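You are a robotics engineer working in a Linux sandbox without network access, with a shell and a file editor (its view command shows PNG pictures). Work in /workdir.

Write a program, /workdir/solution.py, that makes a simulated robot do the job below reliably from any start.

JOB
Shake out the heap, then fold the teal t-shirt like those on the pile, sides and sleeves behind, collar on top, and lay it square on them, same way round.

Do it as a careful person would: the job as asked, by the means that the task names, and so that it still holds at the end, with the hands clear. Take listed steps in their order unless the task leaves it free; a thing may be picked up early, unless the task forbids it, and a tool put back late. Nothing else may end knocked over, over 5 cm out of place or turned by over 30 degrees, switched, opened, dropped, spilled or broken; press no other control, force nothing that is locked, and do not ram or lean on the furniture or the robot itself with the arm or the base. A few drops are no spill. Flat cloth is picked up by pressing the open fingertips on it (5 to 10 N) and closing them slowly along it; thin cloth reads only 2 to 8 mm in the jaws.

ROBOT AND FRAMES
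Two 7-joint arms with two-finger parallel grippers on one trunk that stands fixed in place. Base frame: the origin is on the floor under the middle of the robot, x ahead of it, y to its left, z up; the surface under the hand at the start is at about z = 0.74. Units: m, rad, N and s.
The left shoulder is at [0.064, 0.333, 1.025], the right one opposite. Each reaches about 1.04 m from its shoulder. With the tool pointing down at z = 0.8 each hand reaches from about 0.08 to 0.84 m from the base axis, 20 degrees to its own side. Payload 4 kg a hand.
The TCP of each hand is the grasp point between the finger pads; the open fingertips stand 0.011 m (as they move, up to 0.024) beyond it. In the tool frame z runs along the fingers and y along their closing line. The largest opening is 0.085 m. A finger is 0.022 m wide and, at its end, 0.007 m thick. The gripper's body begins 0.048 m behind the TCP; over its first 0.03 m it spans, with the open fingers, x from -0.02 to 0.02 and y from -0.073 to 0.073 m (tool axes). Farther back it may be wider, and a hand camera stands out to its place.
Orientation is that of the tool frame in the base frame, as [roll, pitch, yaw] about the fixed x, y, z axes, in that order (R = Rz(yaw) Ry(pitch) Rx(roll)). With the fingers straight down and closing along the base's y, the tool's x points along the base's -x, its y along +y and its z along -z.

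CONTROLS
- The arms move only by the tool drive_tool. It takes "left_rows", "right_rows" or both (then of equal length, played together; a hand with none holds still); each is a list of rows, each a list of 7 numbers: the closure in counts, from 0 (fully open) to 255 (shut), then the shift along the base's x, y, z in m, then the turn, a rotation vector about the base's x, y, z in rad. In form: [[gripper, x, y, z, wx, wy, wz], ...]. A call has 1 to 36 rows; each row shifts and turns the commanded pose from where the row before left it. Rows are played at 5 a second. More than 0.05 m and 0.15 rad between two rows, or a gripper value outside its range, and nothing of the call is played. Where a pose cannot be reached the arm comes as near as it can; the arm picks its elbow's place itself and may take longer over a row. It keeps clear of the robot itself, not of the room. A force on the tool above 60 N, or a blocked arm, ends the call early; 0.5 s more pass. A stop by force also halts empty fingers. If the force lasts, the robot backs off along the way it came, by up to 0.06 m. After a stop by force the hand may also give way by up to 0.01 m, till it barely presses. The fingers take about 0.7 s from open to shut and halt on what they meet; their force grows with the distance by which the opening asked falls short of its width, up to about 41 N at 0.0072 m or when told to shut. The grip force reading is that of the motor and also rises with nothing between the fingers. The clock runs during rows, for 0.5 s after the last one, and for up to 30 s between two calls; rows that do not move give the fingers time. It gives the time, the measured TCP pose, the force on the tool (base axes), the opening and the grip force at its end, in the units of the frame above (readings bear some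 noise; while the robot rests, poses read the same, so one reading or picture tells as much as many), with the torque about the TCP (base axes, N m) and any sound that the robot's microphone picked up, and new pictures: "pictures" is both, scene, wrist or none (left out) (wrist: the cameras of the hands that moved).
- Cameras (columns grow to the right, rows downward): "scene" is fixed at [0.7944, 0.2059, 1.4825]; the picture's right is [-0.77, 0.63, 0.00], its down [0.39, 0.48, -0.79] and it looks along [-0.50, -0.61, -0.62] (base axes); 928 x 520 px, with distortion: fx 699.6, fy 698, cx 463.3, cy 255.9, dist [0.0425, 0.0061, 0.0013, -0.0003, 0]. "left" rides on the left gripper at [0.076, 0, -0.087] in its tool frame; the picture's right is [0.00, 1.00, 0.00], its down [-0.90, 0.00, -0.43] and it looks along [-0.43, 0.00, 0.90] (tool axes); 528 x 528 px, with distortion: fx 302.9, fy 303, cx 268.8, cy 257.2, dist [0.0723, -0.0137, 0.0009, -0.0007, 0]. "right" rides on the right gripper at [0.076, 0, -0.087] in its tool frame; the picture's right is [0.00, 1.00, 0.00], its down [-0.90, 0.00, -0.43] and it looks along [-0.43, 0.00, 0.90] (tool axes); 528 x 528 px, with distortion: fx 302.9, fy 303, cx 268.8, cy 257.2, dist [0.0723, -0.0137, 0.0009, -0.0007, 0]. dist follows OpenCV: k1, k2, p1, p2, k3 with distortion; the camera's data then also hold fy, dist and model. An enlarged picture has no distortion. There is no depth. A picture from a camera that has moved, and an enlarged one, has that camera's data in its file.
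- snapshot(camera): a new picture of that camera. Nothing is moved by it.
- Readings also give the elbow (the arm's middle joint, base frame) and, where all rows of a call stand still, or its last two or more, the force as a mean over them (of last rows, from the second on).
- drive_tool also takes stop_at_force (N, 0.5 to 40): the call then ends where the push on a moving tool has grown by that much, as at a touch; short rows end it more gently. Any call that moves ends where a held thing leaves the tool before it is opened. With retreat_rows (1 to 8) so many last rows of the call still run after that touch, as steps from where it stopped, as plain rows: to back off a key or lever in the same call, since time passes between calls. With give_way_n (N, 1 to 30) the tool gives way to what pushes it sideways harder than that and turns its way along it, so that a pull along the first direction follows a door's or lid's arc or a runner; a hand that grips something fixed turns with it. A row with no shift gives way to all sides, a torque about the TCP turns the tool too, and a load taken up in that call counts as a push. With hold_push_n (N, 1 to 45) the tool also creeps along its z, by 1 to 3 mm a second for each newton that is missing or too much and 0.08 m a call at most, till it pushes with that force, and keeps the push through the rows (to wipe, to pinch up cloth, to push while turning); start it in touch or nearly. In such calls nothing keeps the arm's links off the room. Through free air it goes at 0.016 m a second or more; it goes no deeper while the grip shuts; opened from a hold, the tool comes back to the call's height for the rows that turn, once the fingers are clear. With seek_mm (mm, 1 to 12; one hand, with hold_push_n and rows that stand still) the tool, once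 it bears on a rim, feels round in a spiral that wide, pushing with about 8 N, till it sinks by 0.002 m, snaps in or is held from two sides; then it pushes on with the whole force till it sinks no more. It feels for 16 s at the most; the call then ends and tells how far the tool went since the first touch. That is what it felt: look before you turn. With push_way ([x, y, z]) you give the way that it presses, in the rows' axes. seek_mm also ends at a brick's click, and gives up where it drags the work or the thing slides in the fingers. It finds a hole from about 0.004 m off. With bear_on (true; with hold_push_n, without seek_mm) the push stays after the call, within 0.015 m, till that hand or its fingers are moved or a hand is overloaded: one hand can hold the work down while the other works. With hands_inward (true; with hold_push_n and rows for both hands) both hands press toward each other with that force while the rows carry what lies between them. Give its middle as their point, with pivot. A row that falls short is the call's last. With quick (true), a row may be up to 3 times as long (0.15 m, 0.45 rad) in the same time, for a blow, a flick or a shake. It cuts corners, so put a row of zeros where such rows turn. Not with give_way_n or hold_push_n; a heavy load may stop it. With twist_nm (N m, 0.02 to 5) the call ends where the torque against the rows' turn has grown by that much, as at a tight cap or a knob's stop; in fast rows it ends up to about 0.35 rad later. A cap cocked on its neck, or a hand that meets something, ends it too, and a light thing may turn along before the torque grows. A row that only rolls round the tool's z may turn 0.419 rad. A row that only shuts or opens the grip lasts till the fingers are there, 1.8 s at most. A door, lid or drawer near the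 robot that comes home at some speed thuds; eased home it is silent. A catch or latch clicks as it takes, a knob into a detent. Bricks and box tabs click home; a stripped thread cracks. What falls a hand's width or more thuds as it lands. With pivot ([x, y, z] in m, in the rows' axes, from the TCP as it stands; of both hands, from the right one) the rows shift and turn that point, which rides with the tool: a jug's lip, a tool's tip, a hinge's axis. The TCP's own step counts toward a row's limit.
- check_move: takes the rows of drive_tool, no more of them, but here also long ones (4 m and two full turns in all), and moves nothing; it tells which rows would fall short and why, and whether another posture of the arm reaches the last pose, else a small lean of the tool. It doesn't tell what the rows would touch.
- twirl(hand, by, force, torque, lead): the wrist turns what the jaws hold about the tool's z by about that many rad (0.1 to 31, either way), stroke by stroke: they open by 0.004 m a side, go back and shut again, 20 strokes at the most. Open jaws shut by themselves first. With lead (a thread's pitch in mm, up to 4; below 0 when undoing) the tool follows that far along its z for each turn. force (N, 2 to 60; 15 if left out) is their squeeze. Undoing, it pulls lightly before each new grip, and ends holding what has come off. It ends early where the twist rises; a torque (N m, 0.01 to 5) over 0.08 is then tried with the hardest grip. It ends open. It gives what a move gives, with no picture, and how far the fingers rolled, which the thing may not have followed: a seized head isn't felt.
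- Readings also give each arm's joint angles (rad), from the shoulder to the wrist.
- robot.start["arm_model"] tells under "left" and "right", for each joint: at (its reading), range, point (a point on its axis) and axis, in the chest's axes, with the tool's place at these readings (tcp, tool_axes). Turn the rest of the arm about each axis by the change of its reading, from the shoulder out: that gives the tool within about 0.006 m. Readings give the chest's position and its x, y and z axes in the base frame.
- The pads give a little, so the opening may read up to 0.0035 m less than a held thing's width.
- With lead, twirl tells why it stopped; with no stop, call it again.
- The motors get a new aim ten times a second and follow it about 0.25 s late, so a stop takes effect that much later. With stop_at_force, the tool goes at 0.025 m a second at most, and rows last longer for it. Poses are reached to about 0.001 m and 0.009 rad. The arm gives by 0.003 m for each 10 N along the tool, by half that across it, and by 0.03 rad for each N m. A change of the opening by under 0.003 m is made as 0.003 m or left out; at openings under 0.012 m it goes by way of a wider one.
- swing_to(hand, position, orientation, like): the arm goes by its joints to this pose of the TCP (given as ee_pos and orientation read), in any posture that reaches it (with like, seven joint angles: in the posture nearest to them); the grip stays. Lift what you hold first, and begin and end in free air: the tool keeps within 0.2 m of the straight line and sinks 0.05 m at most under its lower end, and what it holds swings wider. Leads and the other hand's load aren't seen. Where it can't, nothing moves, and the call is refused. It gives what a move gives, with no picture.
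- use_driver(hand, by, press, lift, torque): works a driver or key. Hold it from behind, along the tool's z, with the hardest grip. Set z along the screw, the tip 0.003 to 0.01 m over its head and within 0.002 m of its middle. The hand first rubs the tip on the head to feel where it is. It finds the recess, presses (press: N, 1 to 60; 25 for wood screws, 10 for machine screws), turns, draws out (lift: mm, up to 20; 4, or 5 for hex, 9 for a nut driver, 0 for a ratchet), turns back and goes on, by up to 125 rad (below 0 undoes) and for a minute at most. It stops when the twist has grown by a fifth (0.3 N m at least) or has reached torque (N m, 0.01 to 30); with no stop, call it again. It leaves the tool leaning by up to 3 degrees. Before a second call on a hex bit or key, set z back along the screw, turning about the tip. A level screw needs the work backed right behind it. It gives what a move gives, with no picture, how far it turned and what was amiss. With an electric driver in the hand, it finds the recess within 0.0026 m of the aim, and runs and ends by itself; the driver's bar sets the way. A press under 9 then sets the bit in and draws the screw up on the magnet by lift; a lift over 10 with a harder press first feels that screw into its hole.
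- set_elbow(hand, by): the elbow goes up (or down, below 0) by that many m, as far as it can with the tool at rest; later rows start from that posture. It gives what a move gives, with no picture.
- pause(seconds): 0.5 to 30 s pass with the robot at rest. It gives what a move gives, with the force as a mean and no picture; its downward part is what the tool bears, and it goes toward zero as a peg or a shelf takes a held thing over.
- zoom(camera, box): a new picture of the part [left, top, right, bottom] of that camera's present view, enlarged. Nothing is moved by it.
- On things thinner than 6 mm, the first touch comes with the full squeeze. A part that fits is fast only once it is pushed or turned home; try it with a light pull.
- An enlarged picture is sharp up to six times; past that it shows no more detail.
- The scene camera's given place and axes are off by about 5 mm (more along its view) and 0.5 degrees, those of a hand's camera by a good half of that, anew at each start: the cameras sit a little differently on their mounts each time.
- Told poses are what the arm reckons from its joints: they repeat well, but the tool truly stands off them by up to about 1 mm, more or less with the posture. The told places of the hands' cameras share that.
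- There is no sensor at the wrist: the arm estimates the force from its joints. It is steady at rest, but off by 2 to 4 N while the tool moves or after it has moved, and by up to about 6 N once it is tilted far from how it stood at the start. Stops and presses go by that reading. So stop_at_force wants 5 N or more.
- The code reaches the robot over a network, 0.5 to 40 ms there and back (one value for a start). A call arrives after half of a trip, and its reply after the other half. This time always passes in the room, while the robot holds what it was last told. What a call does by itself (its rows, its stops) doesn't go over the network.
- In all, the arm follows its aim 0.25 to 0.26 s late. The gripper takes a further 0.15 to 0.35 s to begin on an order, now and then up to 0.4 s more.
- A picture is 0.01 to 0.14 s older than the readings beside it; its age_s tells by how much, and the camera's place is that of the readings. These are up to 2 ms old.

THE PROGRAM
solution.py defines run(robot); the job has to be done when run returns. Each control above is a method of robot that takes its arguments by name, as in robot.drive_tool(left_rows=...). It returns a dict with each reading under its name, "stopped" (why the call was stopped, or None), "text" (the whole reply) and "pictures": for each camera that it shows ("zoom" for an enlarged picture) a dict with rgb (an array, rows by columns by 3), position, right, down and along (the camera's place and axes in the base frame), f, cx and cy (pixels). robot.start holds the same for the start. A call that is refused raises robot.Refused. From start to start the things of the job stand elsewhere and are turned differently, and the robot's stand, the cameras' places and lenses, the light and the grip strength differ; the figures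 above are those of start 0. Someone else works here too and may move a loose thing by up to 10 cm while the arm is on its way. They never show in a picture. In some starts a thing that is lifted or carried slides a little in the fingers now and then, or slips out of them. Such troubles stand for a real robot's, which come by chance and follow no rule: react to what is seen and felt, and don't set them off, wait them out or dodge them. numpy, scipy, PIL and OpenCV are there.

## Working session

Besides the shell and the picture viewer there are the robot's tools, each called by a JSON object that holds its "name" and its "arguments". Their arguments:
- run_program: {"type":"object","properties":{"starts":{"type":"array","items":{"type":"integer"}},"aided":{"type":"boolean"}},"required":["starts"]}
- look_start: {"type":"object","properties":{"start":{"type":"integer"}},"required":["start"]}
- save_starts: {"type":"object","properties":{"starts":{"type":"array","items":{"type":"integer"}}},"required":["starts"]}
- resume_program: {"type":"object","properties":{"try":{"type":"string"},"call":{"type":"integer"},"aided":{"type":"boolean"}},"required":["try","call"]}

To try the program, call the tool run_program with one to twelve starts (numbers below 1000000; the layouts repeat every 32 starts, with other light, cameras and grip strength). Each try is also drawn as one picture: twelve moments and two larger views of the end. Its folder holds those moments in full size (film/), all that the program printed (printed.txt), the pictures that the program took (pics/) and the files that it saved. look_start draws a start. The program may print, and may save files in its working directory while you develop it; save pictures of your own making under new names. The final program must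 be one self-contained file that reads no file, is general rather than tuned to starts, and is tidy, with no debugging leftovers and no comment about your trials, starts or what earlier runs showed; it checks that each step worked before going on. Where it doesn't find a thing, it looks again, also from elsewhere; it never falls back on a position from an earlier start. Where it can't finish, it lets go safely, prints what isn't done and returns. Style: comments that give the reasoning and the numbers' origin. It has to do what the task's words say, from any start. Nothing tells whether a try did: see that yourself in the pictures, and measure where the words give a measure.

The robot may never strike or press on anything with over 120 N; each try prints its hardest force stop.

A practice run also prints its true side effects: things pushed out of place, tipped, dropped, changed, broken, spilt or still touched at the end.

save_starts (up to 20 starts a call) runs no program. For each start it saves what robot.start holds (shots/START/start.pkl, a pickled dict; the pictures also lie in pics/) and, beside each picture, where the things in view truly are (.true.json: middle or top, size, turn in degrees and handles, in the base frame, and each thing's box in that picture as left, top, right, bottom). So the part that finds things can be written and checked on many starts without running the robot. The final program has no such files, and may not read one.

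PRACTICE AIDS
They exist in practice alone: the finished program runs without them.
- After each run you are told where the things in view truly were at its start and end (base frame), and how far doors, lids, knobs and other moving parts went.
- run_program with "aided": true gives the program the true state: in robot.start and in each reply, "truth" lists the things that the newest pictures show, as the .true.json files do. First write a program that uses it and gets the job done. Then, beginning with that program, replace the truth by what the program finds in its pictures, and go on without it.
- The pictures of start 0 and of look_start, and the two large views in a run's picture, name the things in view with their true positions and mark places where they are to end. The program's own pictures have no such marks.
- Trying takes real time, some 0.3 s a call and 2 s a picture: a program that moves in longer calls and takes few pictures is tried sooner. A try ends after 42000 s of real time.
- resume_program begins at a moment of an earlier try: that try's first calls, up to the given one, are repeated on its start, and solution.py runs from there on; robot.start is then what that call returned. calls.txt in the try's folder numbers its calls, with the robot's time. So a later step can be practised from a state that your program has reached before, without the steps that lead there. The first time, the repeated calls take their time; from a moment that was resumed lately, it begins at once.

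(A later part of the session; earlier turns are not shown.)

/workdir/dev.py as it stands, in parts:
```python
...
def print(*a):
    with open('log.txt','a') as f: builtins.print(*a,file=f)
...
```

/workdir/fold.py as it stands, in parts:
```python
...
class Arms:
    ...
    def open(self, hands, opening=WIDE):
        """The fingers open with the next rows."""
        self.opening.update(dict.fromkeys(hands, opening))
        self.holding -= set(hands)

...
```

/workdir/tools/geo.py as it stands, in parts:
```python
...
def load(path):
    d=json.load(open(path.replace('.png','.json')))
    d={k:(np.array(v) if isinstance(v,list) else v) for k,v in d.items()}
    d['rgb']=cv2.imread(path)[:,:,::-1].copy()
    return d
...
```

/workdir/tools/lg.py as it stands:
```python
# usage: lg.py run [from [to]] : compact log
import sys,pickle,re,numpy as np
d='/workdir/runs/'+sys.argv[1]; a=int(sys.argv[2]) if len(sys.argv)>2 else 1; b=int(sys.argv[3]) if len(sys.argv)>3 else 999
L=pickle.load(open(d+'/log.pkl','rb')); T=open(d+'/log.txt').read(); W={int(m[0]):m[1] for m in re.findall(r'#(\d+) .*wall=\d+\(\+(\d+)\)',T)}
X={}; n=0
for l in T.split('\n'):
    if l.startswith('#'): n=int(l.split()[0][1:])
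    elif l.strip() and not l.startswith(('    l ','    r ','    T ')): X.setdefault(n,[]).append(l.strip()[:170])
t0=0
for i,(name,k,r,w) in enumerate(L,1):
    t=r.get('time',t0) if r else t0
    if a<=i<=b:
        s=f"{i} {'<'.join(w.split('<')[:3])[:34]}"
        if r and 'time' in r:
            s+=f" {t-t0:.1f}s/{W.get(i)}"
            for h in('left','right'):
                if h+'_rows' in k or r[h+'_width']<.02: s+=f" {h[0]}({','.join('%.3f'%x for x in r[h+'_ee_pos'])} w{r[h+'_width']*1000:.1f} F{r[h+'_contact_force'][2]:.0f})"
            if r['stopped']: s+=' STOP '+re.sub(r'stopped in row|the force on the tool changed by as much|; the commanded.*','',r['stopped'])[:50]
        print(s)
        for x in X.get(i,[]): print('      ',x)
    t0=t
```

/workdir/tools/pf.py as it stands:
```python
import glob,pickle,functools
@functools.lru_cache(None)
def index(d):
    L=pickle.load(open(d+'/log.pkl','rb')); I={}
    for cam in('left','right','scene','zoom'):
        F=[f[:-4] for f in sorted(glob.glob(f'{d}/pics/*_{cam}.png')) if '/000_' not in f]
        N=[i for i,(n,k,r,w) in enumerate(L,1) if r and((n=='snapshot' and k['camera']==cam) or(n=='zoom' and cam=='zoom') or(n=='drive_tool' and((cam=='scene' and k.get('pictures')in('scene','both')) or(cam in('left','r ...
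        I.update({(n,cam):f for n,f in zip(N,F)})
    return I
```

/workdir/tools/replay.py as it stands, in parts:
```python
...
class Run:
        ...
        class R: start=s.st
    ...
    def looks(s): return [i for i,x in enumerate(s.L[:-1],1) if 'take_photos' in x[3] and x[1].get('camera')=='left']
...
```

```bash
cd /workdir; cat tools/replay.py; cat /tmp/h.py; cat /tmp/d.py; cat /tmp/e.py; cat logbot.py; uptime; nproc
```

```text
import sys,pickle,json,glob,cv2,numpy as np,os
sys.path.insert(0,'/workdir')
import fold
from pf import index
def picture(d,n,cam):
    f=index(d)[n,cam]; j=json.load(open(f+'.json')); j['rgb']=cv2.imread(f+'.png')[...,::-1].copy()
    for k in('position','right','down','along'): j[k]=np.array(j[k])
    if 'f' not in j: j['f']=j['fx']
    return j
class Run:
    def __init__(s,name):
        s.d='/workdir/runs/'+name; s.L=pickle.load(open(s.d+'/log.pkl','rb')); s.n=int(name.split('start')[-1].split('_')[0]); s.name=name
        s.st=pickle.load(open(f'/workdir/shots/{s.n%32}/start.pkl','rb'))
    def arms(s,n):
        class R: start=s.st
        A=fold.Arms(R)
        for x in s.L[:n]:
            if x[2]: A.state.update(x[2])
        return A
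    def photo(s,n):
        cam=s.L[n-1][1]['camera']; return s.arms(n).photo(cam,picture(s.d,n,cam))
    def truth(s,n):
        for x in s.L[:n][::-1]:
            for t in (x[2] or {}).get('truth',[]):
                if t['name']=='teal t-shirt': return t
    def looks(s): return [i for i,x in enumerate(s.L[:-1],1) if 'take_photos' in x[3] and x[1].get('camera')=='left']
def px(p): return (int((fold.ORIGIN[1]+599*fold.CELL-p[1])/fold.CELL),int((fold.ORIGIN[0]+399*fold.CELL-p[0])/fold.CELL))
def image(view):
    im=np.clip(view.rgb,0,255).astype(np.uint8)[...,::-1]*view.known[...,None]; return np.ascontiguousarray(im[::-1,::-1])
def sheet(ims,per):
    ims=ims+[0*ims[0]]*(-len(ims)%per)
    if os.path.exists('/workdir/v/a.png'): os.remove('/workdir/v/a.png')
    cv2.imwrite('/workdir/v/a.png',np.vstack([np.hstack(ims[i:i+per]) for i in range(0,len(ims),per)]))
def job(R,n):
    """a Job as it stood after call n"""
    class B: start=R.st
    J=fold.Job(B); J.arms=R.arms(n); J.pile=None
    for k in R.looks():
        if J.pile is None: J.photos=[R.photo(k),R.photo(k+1)]; J.pile=fold.find_pile(J.photos,None)
    w=fold.find_wall(J.photos[1],J.pile); J.wall=J.pile[1]-.66 if w is None else w; J.right=max(J.wall,J.pile[1]-.7); J.near=max(.26,J.pile[0]-.17)
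    return J
def outline(im,pose,O,c=(0,0,255)): cv2.polylines(im,[np.array([px(q) for q in fold.placed(pose,O)])],True,c,1)
# own-frame view of looks: h.py per kind run:calls
import sys,time; sys.path.insert(0,'/workdir/tools')
from replay import *
from fold import *
ims=[]; k=800
for a in sys.argv[3:]:
    name,calls=a.split(':'); R=Run(name)
    for n in map(int,calls.split(',')):
        J=job(R,n); J.photos=[R.photo(n),R.photo(n+1)]; half=sys.argv[2]=='h'
        view=J.shirt_view(J.photos); pose=view.prints(HALVED_TURN if half else SPREAD_TURN)[0]
        x0,x1=(.3,-.2) if half else (.3,-.45)
        g=np.stack(np.meshgrid(np.arange(x0,x1,-1/k),np.arange(.38,-.38,-1/k),indexing='ij'),-1); W=np.dstack([placed(pose,g),np.full(g.shape[:2],TABLE+.006)])
        out=np.zeros(g.shape[:2]+(3,),np.uint8); best=np.zeros(g.shape[:2])
        for ph in J.photos:
            u,v=project(ph.picture,W); ray=W-ph.eye; st=-ray[...,2]/np.linalg.norm(ray,axis=2)*cv2.remap(ph.clear,u,v,cv2.INTER_NEAREST)
            im=cv2.remap(np.clip(ph.rgb*1.35,0,255).astype(np.uint8)[...,::-1].copy(),u,v,cv2.INTER_CUBIC); out[st>best]=im[st>best]; best=np.maximum(best,st)
        P=lambda q:(int(round((.38-q[1])*k)),int(round((x0-q[0])*k)))
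        cv2.polylines(out,[np.array([P(q) for q in (HALVED if half else SHIRT)])],True,(0,255,255),1)
        cv2.polylines(out,[np.array([P(q) for q in own(pose,placed(J.pile,band(-.118,.254,.143)))])],True,(0,255,0),1)
        T=R.truth(n+1)
        for q,c in zip(own(pose,np.array(T['own_corners']+[T['neck']])[:,:2]),[(0,0,255)]*2+[(255,0,0)]*2+[(255,255,255)]): cv2.circle(out,P(q),4,c,-1)
        nx=[i for i,x in enumerate(R.L,1) if i>n and 'shut' in x[3]][:1]
        for i in nx:
            A=R.arms(i)
            if i-n<9:
                for h in HANDS: cv2.drawMarker(out,P(own(pose,A.tip(h)[:2])),(255,0,255),0,14,2)
        cv2.putText(out,f'{R.n}:{n} {pose.round(2)}',(3,14),0,.5,(0,0,255),1); ims.append(out)
sheet(ims,int(sys.argv[1]))
import sys,time; sys.path.insert(0,'/workdir/tools')
from replay import *
from fold import *
ims=[]
for a in sys.argv[2:]:
    name,calls=a.split(':'); R=Run(name)
    for n in map(int,calls.split(',')):
        J=job(R,n); J.photos=[R.photo(n),R.photo(n+1)]
        view=TopView(J.photos,TABLE+.004); im=image(view); im=np.clip(im*1.25,0,255).astype(np.uint8)
        T=R.truth(n+1)
        for q,c in zip(T['own_corners']+[T['neck']],[(0,0,255)]*2+[(255,0,0)]*2+[(255,255,255)]): cv2.circle(im,px(q),3,c,-1)
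        outline(im,J.pile,band(-.12,.27,.153),(0,255,0))
        y=px((0,J.wall))[0]; im=im[40:380,max(y-420,0):y+20]; im=cv2.copyMakeBorder(im,0,0,0,440-im.shape[1],0)
        cv2.putText(im,f'{R.n}:{n}',(3,14),0,.5,(0,255,255),1); ims.append(im)
sheet(ims,int(sys.argv[1]))
import sys,time; sys.path.insert(0,'/workdir/tools')
from replay import *
from fold import *
ims=[]
for r,n in((10,39),(11,72),(18,39),(29,51),(16,62),(19,61)):
    R=Run(f'013_start{r}'); J=job(R,n); A=R.arms(n-4); print('==',r,n)
    J.arms.at={h:np.r_[A.tip(h),0,0] for h in HANDS}; J.arms.holding={'left','right'}
    ph=R.photo(n); J.arms.photo=lambda h:ph; J.arms.move=lambda *a,**k:None; J.arms.release=lambda h:J.arms.open(h)
    got=[]; J.pinch=lambda t,o:got.append(t)
    print(J.take_sleeve(),got[0]['right'].round(3))
    T=R.truth(n); print(T['own_corners'])
    im=image(J.shirt_view([ph])); cv2.circle(im,px(got[0]['right']),4,(0,0,255),1); ims.append(im[30:380,70:570])
sheet(ims,3)
R=Run('013_start10'); J=job(R,89); J.photos=[R.photo(89),R.photo(90)]; print(J.flaw())
for r in (0,1,2,10,11,16,18,19,20,27,29,31):
    R=Run(f'013_start{r}'); J=job(R,3); print(J.flaw())
"""development only: a robot proxy that logs every call and adds scene pictures"""
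import numpy as np, time, pickle, os, builtins, traceback, sys
class Abort(BaseException): pass
def log(*a):
    with open('log.txt','a') as f: builtins.print(*a,file=f)
class Logged:
    def __init__(s,robot,wall_limit=9000,scene=True):
        s.r=robot; s.start=robot.start; s.Refused=robot.Refused; s.n=0; s.t0=time.time(); s.L=[]; s.limit=wall_limit; s.scene=scene; s.T=None
    def __getattr__(s,name):
        def call(**k):
            if time.time()-s.t0>s.limit: raise Abort('wall time')
            where='<'.join(f.name for f in traceback.extract_stack()[::-1] if f.filename.endswith(('fold.py','solution.py')) and f.name not in('call','drive','run','<listcomp>','<dictcomp>'))
            if name=='drive_tool' and s.scene: k.setdefault('pictures','scene')
            s.n+=1; t=time.time()
            try: r=getattr(s.r,name)(**k)
            except s.Refused as e: log(f'#{s.n} {name} {where} REFUSED {e}'); s.L.append((name,k,None,where)); raise
            s.L.append((name,k,{a:b for a,b in r.items() if a!='pictures'},where)); pickle.dump(s.L,open('log.pkl','wb'))
            n=len(k.get('left_rows',k.get('right_rows',[])))
            log(f"#{s.n} {name}[{n}] {where} t={r.get('time')} wall={time.time()-s.t0:.0f}(+{time.time()-t:.0f}) stop={r.get('stopped')}")
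            if name not in('snapshot','zoom'):
                for h in('left','right'):
                    if name=='drive_tool' and h+'_rows' not in k and r[h+'_width']>0.02: continue
                    log('   ',h[0],r[h+'_ee_pos'],'w',r[h+'_width'],'F',r[h+'_contact_force'],'q',np.round(r[h+'_joint angles'],2).tolist(),'e',np.round(r[h+'_elbow'],2).tolist())
                for l in r['text'].split('\n'):
                    if (':' not in l or l.split(':')[0] not in r) and 'allow a turn' not in l and l.strip() and 'picture' not in l: log('    >',l[:240])
            for t in r.get('truth',[]):
                if t['name']=='teal t-shirt': s.T=t; log('    T',t.get('own_corners'),t.get('neck'),t.get('lies_open'),t.get('top_z'))
            return r
        return call
def start_number(): return int(os.getcwd().split('start')[-1].split('_')[0])
 15:37:14 up 16:06,  0 users,  load average: 0.00, 0.02, 0.00
2
```

```bash
cd /workdir; python tools/lg.py 014_start94 128 215 | cut -c1-200
```

```text
128 still<pinch<pinch 2.4s/80 l(0.281,0.309,0.826 w3.2 F-1) r(0.736,0.131,0.767 w39.2 F9)
129 still<pinch<pinch 1.3s/77 l(0.281,0.309,0.826 w3.2 F-1) r(0.738,0.131,0.768 w13.1 F10)
130 still<shut<pinch 5.5s/236 l(0.281,0.309,0.826 w3.2 F-1) r(0.737,0.131,0.768 w3.5 F8)
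131 move<lay<lay_flat 2.3s/62 l(0.525,0.229,1.185 w3.2 F-2) r(0.763,-0.069,1.140 w3.5 F0)
132 move<lay<lay_flat 2.3s/66 l(0.798,0.139,1.515 w3.2 F-1) r(0.798,-0.307,1.513 w3.5 F-3)
133 move<shake<lay 1.9s/37 l(0.803,0.140,1.508 w3.2 F-2) r(0.801,-0.306,1.511 w3.5 F-1)
134 move<carry<lay 2.1s/39 l(0.935,0.140,1.423 w3.2 F-2) r(0.936,-0.306,1.422 w3.5 F-0)
135 move<carry<lay 3.9s/131 l(0.591,0.134,1.111 w3.2 F-1) r(0.590,-0.306,1.113 w3.5 F2)
136 move<carry<lay 3.4s/131 l(0.275,0.135,0.825 w3.2 F-2) r(0.277,-0.306,0.812 w3.5 F1)
137 still<release<lay_flat 2.1s/55 l(0.275,0.134,0.826 w35.2 F-2) r(0.277,-0.306,0.812 w35.5 F1)
138 move<release<lay_flat 1.1s/26 l(0.274,0.135,0.926 w35.2 F-1) r(0.275,-0.306,0.912 w35.5 F1)
139 move<look<step 1.6s/5 l(0.498,0.255,1.075 w85.1 F-1) r(0.528,-0.186,1.062 w84.8 F-1)
140 swing<look<step 2.0s/5
141 swing<look<step 2.4s/5
142 photo<take_photos<look
143 photo<take_photos<look
       halved at [ 0.587 -0.208 13.797]: fold -0.179 outline 0.17 creased 0.045
       spread at [  0.587  -0.208 -76.203]: seams [0.228 0.248] body 0.95 creased 0.004 sleeve 0.80
       shirt at [  0.555  -0.16  -80.4  ], body 0.98, face up True
       side -1: holds [[-0.26, -0.235], [0.08, -0.311]]
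144 move<pinch<pinch 3.3s/8 l(0.279,0.058,0.813 w40.3 F-2) r(0.264,-0.290,0.815 w39.7 F2)
145 pinch<pinch<lay_again 2.3s/40 l(0.280,0.058,0.770 w40.3 F0) r(0.264,-0.290,0.771 w40.0 F2)
146 still<pinch<pinch 2.1s/60 l(0.280,0.057,0.764 w40.8 F9) r(0.265,-0.290,0.765 w40.0 F1)
147 still<pinch<pinch 0.7s/21 l(0.280,0.057,0.764 w40.8 F9) r(0.265,-0.290,0.765 w40.0 F1)
148 still<pinch<pinch 0.7s/24 l(0.280,0.057,0.764 w40.8 F9) r(0.265,-0.290,0.765 w40.0 F2)
149 still<pinch<pinch 0.7s/26 l(0.280,0.057,0.764 w40.8 F9) r(0.265,-0.290,0.765 w40.0 F2)
150 still<pinch<pinch 0.8s/21 l(0.280,0.057,0.764 w40.8 F9) r(0.265,-0.290,0.765 w40.0 F2)
151 still<pinch<pinch 0.7s/21 l(0.280,0.057,0.764 w40.8 F9) r(0.265,-0.290,0.765 w40.0 F2)
152 still<pinch<pinch 0.7s/22 l(0.280,0.057,0.764 w40.8 F9) r(0.265,-0.290,0.765 w40.0 F2)
153 still<pinch<pinch 0.7s/21 l(0.280,0.057,0.764 w40.8 F9) r(0.265,-0.290,0.765 w40.0 F2)
       setback: the fingers found nothing to press on
154 move<look<step 1.7s/36 l(0.496,0.255,0.960 w84.8 F-0) r(0.527,-0.186,0.965 w84.8 F1)
155 swing<look<step 2.9s/7
156 swing<look<step 3.0s/6
157 photo<take_photos<look
158 photo<take_photos<look
       halved at [ 0.587 -0.208 13.67 ]: fold -0.179 outline 0.17 creased 0.044
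       spread at [  0.587  -0.208 -76.33 ]: seams [0.226 0.246] body 0.95 creased 0.001 sleeve 0.79
       shirt at [  0.556  -0.16  -80.154], body 0.98, face up True
       side -1: holds [[-0.261, -0.232], [0.076, -0.311]]
159 move<pinch<pinch 3.5s/8 l(0.282,0.058,0.814 w39.7 F-0) r(0.264,-0.287,0.815 w40.3 F1)
160 pinch<pinch<lay_again 2.2s/24 l(0.282,0.058,0.770 w39.7 F-1) r(0.264,-0.287,0.771 w40.3 F1)
161 still<pinch<pinch 1.4s/37 l(0.283,0.057,0.764 w40.3 F10) r(0.265,-0.287,0.765 w40.8 F2)
162 still<pinch<pinch 0.7s/21 l(0.283,0.057,0.764 w40.3 F10) r(0.265,-0.287,0.765 w40.8 F2)
163 still<pinch<pinch 0.7s/21 l(0.283,0.057,0.764 w40.3 F10) r(0.265,-0.287,0.765 w40.8 F2)
164 still<pinch<pinch 0.7s/24 l(0.283,0.057,0.764 w40.3 F8) r(0.265,-0.287,0.765 w40.8 F2)
165 still<pinch<pinch 0.7s/25 l(0.283,0.057,0.764 w40.3 F9) r(0.265,-0.287,0.765 w40.8 F2)
166 still<pinch<pinch 0.8s/28 l(0.283,0.057,0.764 w40.3 F9) r(0.265,-0.287,0.765 w40.8 F2)
167 still<pinch<pinch 0.7s/26 l(0.283,0.057,0.764 w40.3 F9) r(0.265,-0.287,0.765 w40.8 F2)
168 still<pinch<pinch 0.7s/25 l(0.283,0.057,0.764 w40.3 F9) r(0.265,-0.287,0.765 w40.8 F2)
       setback: the fingers found nothing to press on
169 move<look<step 1.7s/43 l(0.498,0.255,0.960 w85.1 F-1) r(0.528,-0.186,0.964 w85.1 F-1)
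170 swing<look<step 2.9s/7
171 swing<look<step 3.0s/6
172 photo<take_photos<look
173 photo<take_photos<look
       halved at [ 0.587 -0.208 13.497]: fold -0.180 outline 0.17 creased 0.042
       spread at [  0.587  -0.208 -76.503]: seams [0.226 0.249] body 0.95 creased 0.000 sleeve 0.79
       shirt at [  0.555  -0.16  -80.631], body 0.98, face up True
       side -1: holds [[-0.259, -0.233], [0.078, -0.309]]
174 move<pinch<pinch 3.4s/9 l(0.282,0.058,0.814 w40.3 F-0) r(0.265,-0.287,0.814 w40.8 F2)
175 pinch<pinch<lay_again 2.2s/30 l(0.283,0.058,0.769 w40.3 F-1) r(0.265,-0.287,0.771 w40.8 F3)
176 still<pinch<pinch 2.1s/58 l(0.283,0.058,0.764 w40.8 F7) r(0.265,-0.287,0.766 w40.8 F2)
177 still<pinch<pinch 0.7s/22 l(0.283,0.058,0.764 w40.8 F9) r(0.265,-0.287,0.766 w40.8 F2)
178 still<pinch<pinch 0.7s/22 l(0.283,0.058,0.764 w40.8 F9) r(0.265,-0.287,0.766 w40.8 F2)
179 still<pinch<pinch 0.7s/21 l(0.283,0.058,0.764 w40.8 F9) r(0.265,-0.287,0.766 w40.8 F2)
180 still<pinch<pinch 0.8s/21 l(0.283,0.058,0.764 w41.3 F11) r(0.265,-0.287,0.766 w40.8 F2)
181 still<pinch<pinch 0.7s/22 l(0.283,0.058,0.764 w40.8 F9) r(0.265,-0.287,0.766 w40.8 F2)
182 still<pinch<pinch 0.7s/21 l(0.283,0.058,0.764 w40.8 F9) r(0.265,-0.287,0.766 w40.8 F2)
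183 still<pinch<pinch 0.8s/28 l(0.283,0.058,0.764 w40.8 F9) r(0.265,-0.287,0.766 w40.8 F2)
       setback: the fingers found nothing to press on
184 move<look<step 2.4s/65 l(0.498,0.255,0.960 w84.8 F-0) r(0.527,-0.185,0.966 w85.1 F-1)
185 swing<look<step 2.9s/8
186 swing<look<step 3.8s/10
187 photo<take_photos<look
188 photo<take_photos<look
       halved at [ 0.587 -0.208 13.497]: fold -0.180 outline 0.17 creased 0.044
       spread at [  0.587  -0.208 -76.503]: seams [0.226 0.249] body 0.95 creased 0.000 sleeve 0.79
189 swing<fold_across<step 3.9s/10
190 move<pinch<pinch 2.8s/41 l(0.751,-0.048,0.770 w49.9 F-0) r(0.344,-0.152,0.768 w50.4 F2)
191 still<pinch<pinch 1.4s/74 l(0.753,-0.049,0.765 w50.4 F8) r(0.344,-0.151,0.763 w50.4 F5)
192 still<pinch<pinch 1.3s/78 l(0.753,-0.049,0.765 w50.4 F9) r(0.344,-0.151,0.763 w50.9 F9)
193 still<pinch<pinch 2.3s/115 l(0.754,-0.049,0.769 w12.8 F9) r(0.345,-0.150,0.766 w13.1 F8)
194 still<shut<pinch 5.5s/204 l(0.754,-0.049,0.768 w4.5 F8) r(0.345,-0.151,0.766 w4.5 F8)
195 move<carry<fold_across 2.4s/60 l(0.852,0.047,1.131 w3.5 F-2) r(0.477,-0.125,1.146 w4.0 F-1)
196 move<carry<fold_across 2.4s/151 l(0.870,0.065,1.180 w3.2 F-2) r(0.731,-0.342,1.185 w4.0 F0)
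197 move<carry<fold_across 0.9s/54 l(0.871,0.065,1.120 w3.2 F-0) r(0.733,-0.341,1.127 w4.0 F1)
198 move<carry<fold_across 2.2s/80 l(0.627,0.157,0.931 w3.2 F-1) r(0.482,-0.245,0.931 w4.0 F-0)
199 move<carry<fold_across 1.8s/73 l(0.457,0.219,0.827 w3.2 F-1) r(0.309,-0.181,0.782 w4.0 F1)
200 still<release<fold_across 1.3s/46 l(0.457,0.219,0.827 w35.2 F-1) r(0.310,-0.181,0.782 w34.7 F1)
201 move<release<fold_across 1.1s/30 l(0.456,0.220,0.926 w35.2 F-1) r(0.310,-0.181,0.882 w34.7 F-1)
202 move<look<step 1.7s/5 l(0.498,0.255,1.077 w84.8 F-2) r(0.527,-0.187,1.031 w85.1 F2)
203 swing<look<step 2.0s/5
204 swing<look<step 2.7s/6
205 photo<take_photos<look
206 photo<take_photos<look
       halved at [ 4.7900e-01 -9.0000e-03 -2.3135e+01]: fold -0.120 outline 0.54 creased 0.000
       spread at [ 4.79000e-01 -9.00000e-03 -1.13135e+02]: seams [0.222 0.041] body 0.87 creased 0.024 sleeve 0.00
       shirt at [ 4.6900e-01 -2.2000e-02 -2.2046e+01], body 0.62, face up True
207 move<grasp<step 2.3s/7 l(0.494,0.342,1.172 w84.8 F-2) r(0.645,0.181,1.069 w85.1 F-1)
208 photo<take_tip<grasp
209 move<pinch<pinch 2.0s/23 r(0.699,0.182,0.772 w40.0 F-0)
210 still<pinch<pinch 1.3s/41 r(0.700,0.183,0.766 w40.3 F6)
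211 still<pinch<pinch 1.6s/51 r(0.701,0.185,0.767 w12.0 F10)
212 still<shut<pinch 5.5s/193 r(0.701,0.185,0.767 w4.8 F11)
213 move<trail<shake_out 2.1s/66 l(0.495,0.341,1.171 w84.8 F-2) r(0.609,0.098,1.158 w4.5 F-1)
214 move<trail<shake_out 2.1s/48 r(0.514,0.011,1.596 w4.5 F-3)
215 move<shake<trail 1.9s/54 r(0.512,0.012,1.595 w4.5 F-4)
```

```bash
cd /workdir; python /tmp/d.py 4 014_start94:142,157,172,187,205 014_start82:60,104,148 014_start74:70,88,106 014_start91:91; mkdir -p tools/t; cp /tmp/d.py /tmp/h.py /tmp/e.py tools/t/
```

```text
(no output)
```

View /workdir/v/a.png

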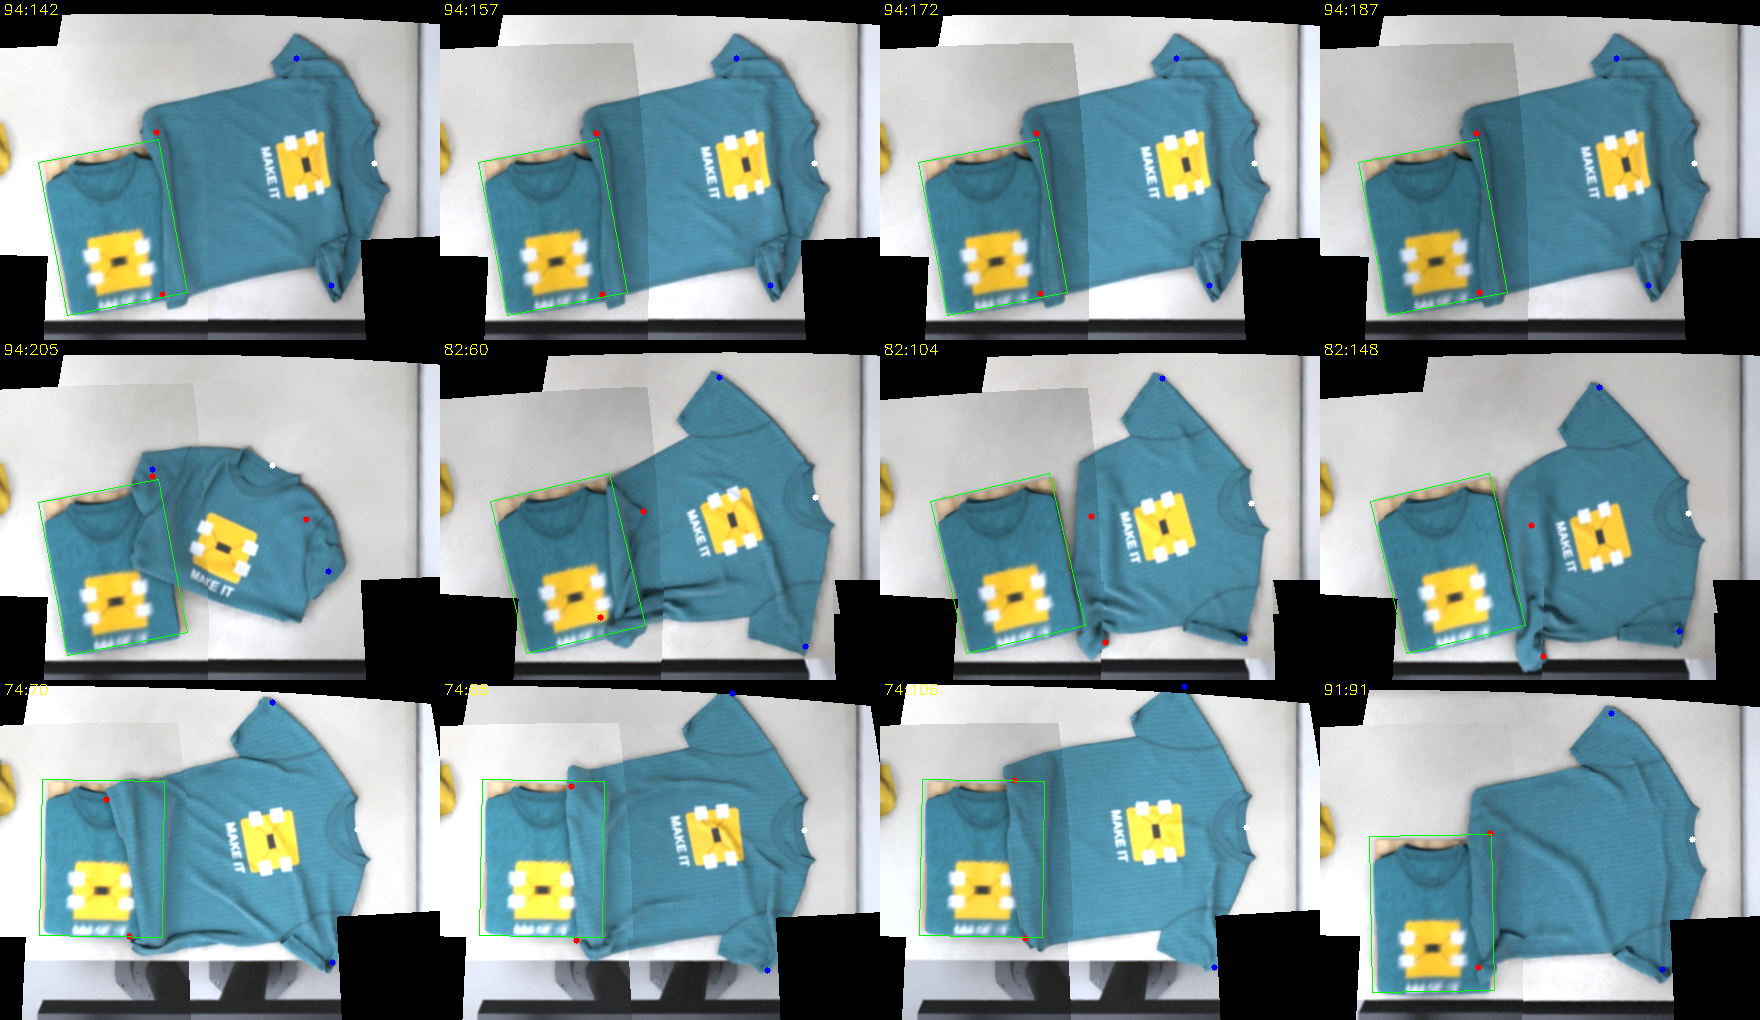

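```bash
cd /workdir; grep -A5 -E "^#(144|145|146|147|148) " runs/014_start94/log.txt | cut -c1-260; python - <<'E'
import pickle,numpy as np
s=pickle.load(open('/workdir/shots/30/start.pkl','rb'))
print(s['arm_model']['right']['range'])
L=pickle.load(open('/workdir/runs/014_start94/log.pkl','rb'))
print(L[146][2]['text']); print(L[145][2]['text'])
E
```

```text
#144 drive_tool[10] move<pinch<pinch<lay_again<step t=294.3 wall=10609(+8) stop=None
    l [0.2787, 0.0577, 0.8133] w 0.0403 F [-1.4, -0.1, -1.7] q [0.66, 0.51, -0.3, 2.14, 0.29, 0.53, -0.28] e [0.22, 0.21, 1.39]
    r [0.2639, -0.29, 0.8148] w 0.0397 F [0.7, 1.8, 1.5] q [0.18, 0.34, -0.0, 2.49, 0.0, 0.41, -0.01] e [0.2, -0.31, 1.42]
    T [[0.666, 0.16, 0.742], [0.262, 0.143, 0.789], [0.283, -0.278, 0.766], [0.851, -0.19, 0.741]] [0.59, -0.386, 0.742] 0.79 0.802
#145 drive_tool[2] pinch<pinch<lay_again<step t=296.6 wall=10650(+40) stop=None
    l [0.2796, 0.0575, 0.7696] w 0.0403 F [-0.6, -0.2, 0.2] q [0.72, 0.62, -0.23, 2.17, 0.35, 0.39, -0.33] e [0.25, 0.17, 1.37]
    r [0.2641, -0.2901, 0.7713] w 0.04 F [1.0, 0.8, 2.0] q [0.19, 0.51, 0.0, 2.53, 0.01, 0.19, -0.01] e [0.26, -0.3, 1.39]
    T [[0.666, 0.16, 0.742], [0.26, 0.127, 0.785], [0.283, -0.278, 0.766], [0.851, -0.19, 0.741]] [0.59, -0.386, 0.742] 0.78 0.802
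#146 drive_tool[4] still<pinch<pinch<lay_again<step t=298.7 wall=10710(+60) stop=None
    l [0.2804, 0.0574, 0.7644] w 0.0408 F [1.4, 0.6, 9.2] q [0.74, 0.63, -0.21, 2.18, 0.36, 0.36, -0.34] e [0.24, 0.17, 1.37]
    r [0.2647, -0.2901, 0.7655] w 0.04 F [-0.1, 1.6, 1.4] q [0.19, 0.53, 0.0, 2.54, 0.01, 0.16, -0.01] e [0.27, -0.3, 1.39]
    T [[0.666, 0.16, 0.742], [0.26, 0.121, 0.785], [0.283, -0.276, 0.767], [0.851, -0.19, 0.741]] [0.59, -0.386, 0.742] 0.78 0.802
#147 drive_tool[4] still<pinch<pinch<lay_again<step t=299.4 wall=10730(+21) stop=None
    l [0.2804, 0.0574, 0.7644] w 0.0408 F [1.2, 0.7, 9.1] q [0.74, 0.63, -0.21, 2.18, 0.36, 0.36, -0.34] e [0.24, 0.17, 1.37]
    r [0.2647, -0.2901, 0.7655] w 0.04 F [-0.4, 1.7, 1.3] q [0.19, 0.53, 0.0, 2.54, 0.01, 0.16, -0.01] e [0.27, -0.3, 1.39]
    T [[0.666, 0.16, 0.742], [0.26, 0.121, 0.785], [0.283, -0.276, 0.767], [0.851, -0.19, 0.741]] [0.59, -0.386, 0.742] 0.78 0.802
#148 drive_tool[4] still<pinch<pinch<lay_again<step t=300.1 wall=10754(+24) stop=None
    l [0.2804, 0.0574, 0.7644] w 0.0408 F [1.3, 0.6, 9.3] q [0.74, 0.63, -0.21, 2.18, 0.36, 0.36, -0.34] e [0.24, 0.17, 1.37]
    r [0.2647, -0.2901, 0.7655] w 0.04 F [-0.4, 1.6, 1.5] q [0.19, 0.53, 0.0, 2.54, 0.01, 0.16, -0.01] e [0.27, -0.3, 1.39]
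    T [[0.666, 0.16, 0.742], [0.26, 0.121, 0.785], [0.283, -0.276, 0.767], [0.851, -0.19, 0.741]] [0.59, -0.386, 0.742] 0.78 0.802
#149 drive_tool[4] still<pinch<pinch<lay_again<step t=300.8 wall=10780(+26) stop=None
    l [0.2804, 0.0574, 0.7644] w 0.0408 F [1.3, 0.7, 9.3] q [0.74, 0.63, -0.21, 2.18, 0.36, 0.36, -0.34] e [0.24, 0.17, 1.37]
[[-3.05433, 3.05433], [-2.19911, 2.19911], [-3.05433, 3.05433], [0.03491, 2.53073], [-3.05433, 3.05433], [-2.04204, 2.04204], [-3.05433, 3.05433]]
time: 299.4
left_ee_pos: [0.2804, 0.0574, 0.7644]
left_orientation: [-3.137, -0.007, -0.911]
left_contact_force: [1.2, 0.7, 9.1]
left_moment: [0.2, 0.08, 0.07]
left_width: 0.0408
left_gripper_force: 2.0
left_joint angles: [0.74, 0.627, -0.208, 2.178, 0.363, 0.363, -0.339]
left_elbow: [0.2449, 0.1679, 1.366]
right_ee_pos: [0.2647, -0.2901, 0.7655]
right_orientation: [3.14, 0.091, 0.182]
right_contact_force: [-0.4, 1.7, 1.3]
right_moment: [-0.37, -0.11, -0.02]
right_width: 0.04
right_gripper_force: 0.5
right_joint angles: [0.187, 0.532, 0.0, 2.536, 0.007, 0.164, -0.014]
right_elbow: [0.271, -0.295, 1.3869]
right hand out of reach, approached as far as the arm can: row 1 (row 1: joint 4 at its end (1 is at the shoulder); short by 0.0 m and 0.0 rad)
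left joints allow a turn about the tool's z of: [4.363, -4.189]
right joints allow a turn about the tool's z of: [0.0, 0.0]
chest position: [-0.0002, 0.0, 1.0249]
chest axes: [[1.0, 0.0, 0.0001], [0.0, 1.0, 0.0], [-0.0001, 0.0, 1.0]]
time: 298.7
left_ee_pos: [0.2804, 0.0574, 0.7644]
left_orientation: [-3.137, -0.007, -0.911]
left_contact_force: [1.4, 0.6, 9.2]
left_mean force: [0.85, 0.55, 6.96]
left_moment: [0.21, 0.09, 0.06]
left_width: 0.0408
left_gripper_force: 1.3
left_joint angles: [0.74, 0.627, -0.208, 2.178, 0.363, 0.363, -0.339]
left_elbow: [0.2449, 0.1679, 1.366]
right_ee_pos: [0.2647, -0.2901, 0.7655]
right_orientation: [3.14, 0.091, 0.182]
right_contact_force: [-0.1, 1.6, 1.4]
right_mean force: [0.12, 1.58, 1.27]
right_moment: [-0.36, -0.09, -0.02]
right_width: 0.04
right_gripper_force: 0.1
right_joint angles: [0.187, 0.532, 0.0, 2.536, 0.007, 0.164, -0.014]
right_elbow: [0.271, -0.295, 1.3869]
left joints allow a turn about the tool's z of: [4.363, -4.189]
right joints allow a turn about the tool's z of: [3.142, -4.538]
chest position: [-0.0002, 0.0, 1.0249]
chest axes: [[1.0, 0.0, 0.0001], [0.0, 1.0, 0.0], [-0.0001, 0.0, 1.0]]
```

```bash
cd /workdir; python - <<'E'
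import sys; sys.path.insert(0,'tools')
from replay import *
for d in sorted(glob.glob('runs/013_*')+glob.glob('runs/014_*')):
    try: R=Run(os.path.basename(d))
    except Exception as e: print(d,e); continue
    out=[]
    for n in R.looks():
        prev=[x[3] for x in R.L[:n] if 'look' not in x[3] and 'survey' not in x[3]][-1:]
        out.append((n,prev[0].split('<')[2:4] if prev else ''))
    print(R.name,len(R.L),out)
E
```

```text
013_start0 89 [(4, ''), (74, ['let_go'])]
013_start1 88 [(4, ''), (73, ['let_go'])]
013_start10 99 [(4, ''), (56, ['lay_flat', 'shake_out']), (73, ['fold_across', 'step']), (89, ['fold_onto_pile', 'step'])]
013_start11 94 [(4, ''), (89, ['lay_flat', 'shake_out'])]
013_start16 93 [(4, ''), (80, ['lay_flat', 'shake_out'])]
013_start18 78 [(4, ''), (56, ['lay_flat', 'shake_out']), (73, ['fold_across', 'step'])]
013_start19 103 [(4, ''), (89, ['let_go']), (98, ['step'])]
013_start2 87 [(4, ''), (72, ['let_go'])]
013_start20 95 [(4, ''), (34, ['let_go']), (43, ['step'])]
013_start27 96 [(4, ''), (73, ['let_go']), (82, ['step'])]
013_start29 90 [(4, ''), (69, ['lay_flat', 'shake_out']), (86, ['fold_across', 'step'])]
013_start31 99 [(4, ''), (73, ['let_go'])]
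014_start64 196 [(4, ''), (9, ''), (88, ['lay_flat', 'shake_out'])]
014_start65 13 [(4, ''), (9, '')]
014_start66 13 [(4, ''), (9, '')]
014_start69 13 [(4, ''), (9, '')]
014_start74 149 [(4, ''), (9, ''), (70, ['lay_flat', 'shake_out']), (88, ['lay_flat', 'lay_again']), (106, ['lay_flat', 'lay_again']), (123, ['fold_across', 'step']), (139, ['fold_onto_pile', 'step'])]
014_start75 122 [(4, ''), (9, ''), (60, ['lay_flat', 'shake_out']), (79, ['lay_flat', 'lay_again']), (96, ['fold_across', 'step']), (112, ['fold_onto_pile', 'step'])]
014_start80 13 [(4, ''), (9, '')]
014_start82 177 [(4, ''), (9, ''), (60, ['lay_flat', 'shake_out']), (104, ['lay_flat', 'shake_out']), (148, ['lay_flat', 'shake_out'])]
014_start88 16 [(4, ''), (7, ''), (12, '')]
014_start91 192 [(4, ''), (9, ''), (30, ['shake_out']), (91, ['lay_flat', 'shake_out']), (108, ['lay_flat', 'lay_again']), (125, ['fold_across', 'step'])]
014_start92 16 [(4, ''), (7, ''), (12, '')]
014_start94 222 [(4, ''), (9, ''), (70, ['lay_flat', 'shake_out']), (142, ['lay_flat', 'shake_out']), (157, ['pinch', 'lay_again']), (172, ['pinch', 'lay_again']), (187, ['pinch', 'lay_again']), (205, ['fold_across', 'step'])]
```

```bash
cd /workdir; python /tmp/d.py 4 013_start10:56 013_start11:89 013_start16:80 013_start18:56 013_start29:69 014_start64:88 014_start75:60,79 014_start91:108 014_start94:70 013_start18:73 013_start29:86
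```

```text
(no output)
```

View /workdir/v/a.png

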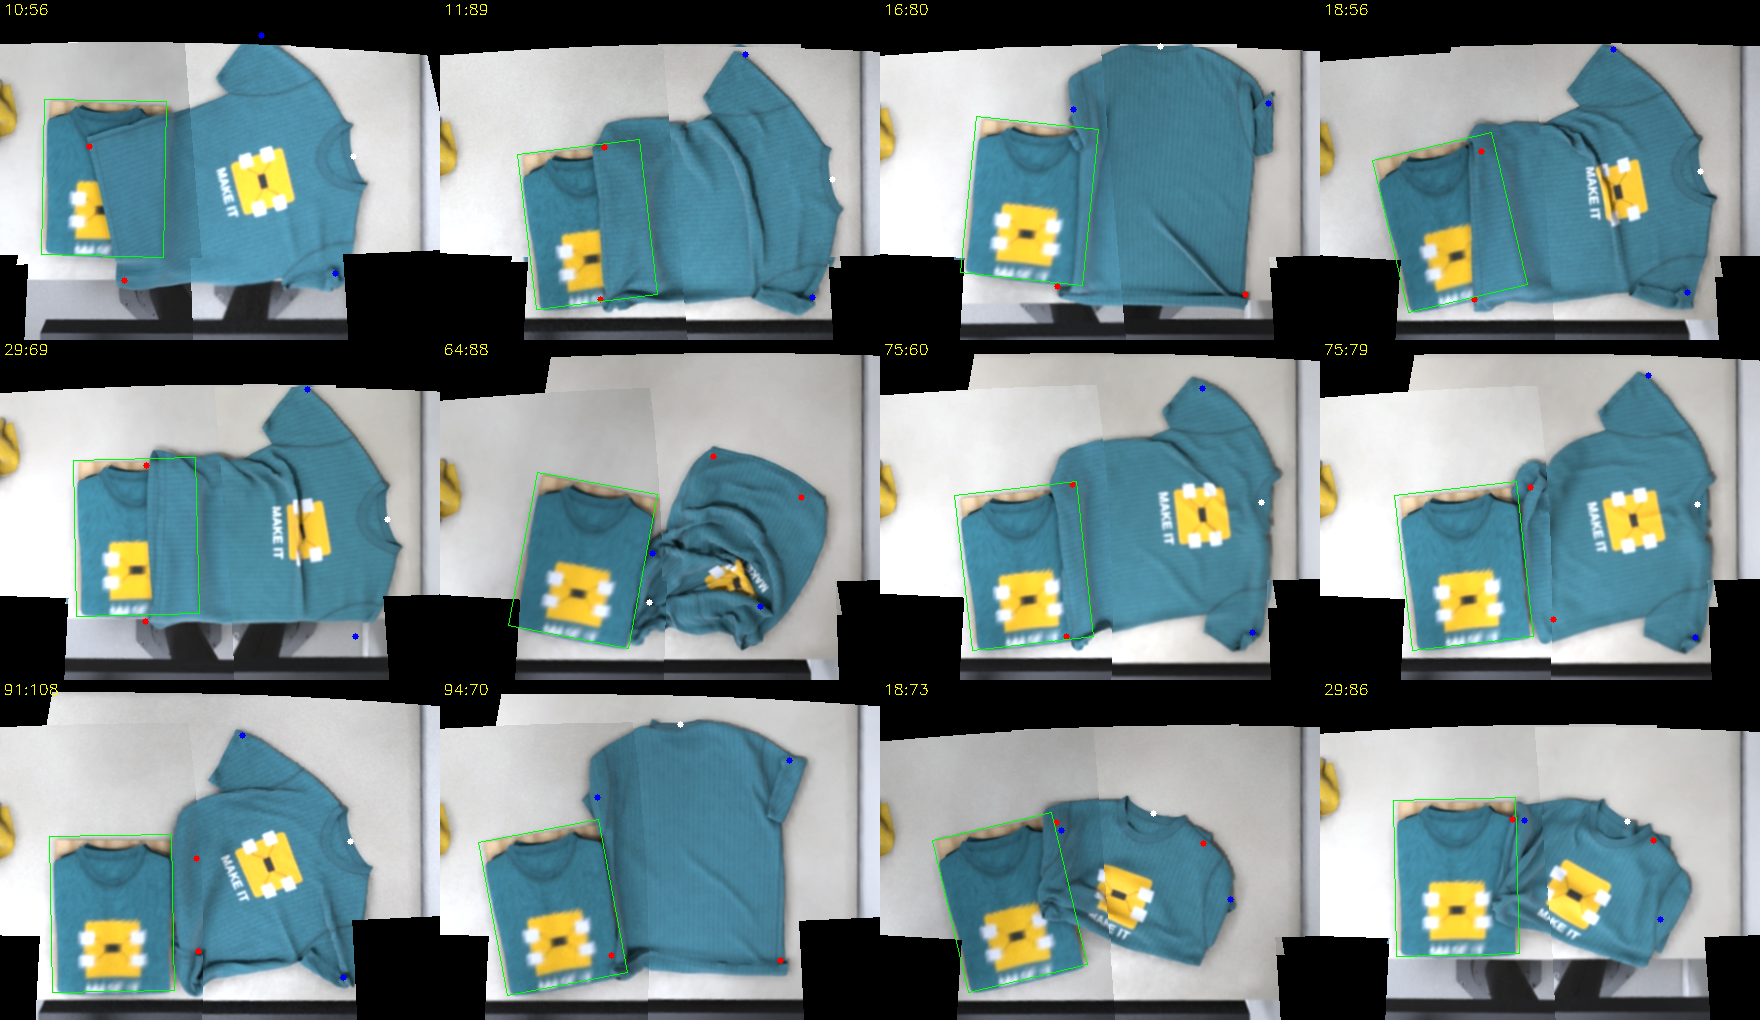

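```bash
cd /workdir; python /tmp/h.py 3 h 013_start10:73 014_start74:123 014_start75:96 014_start91:125 014_start94:205
```

```text
(no output)
```

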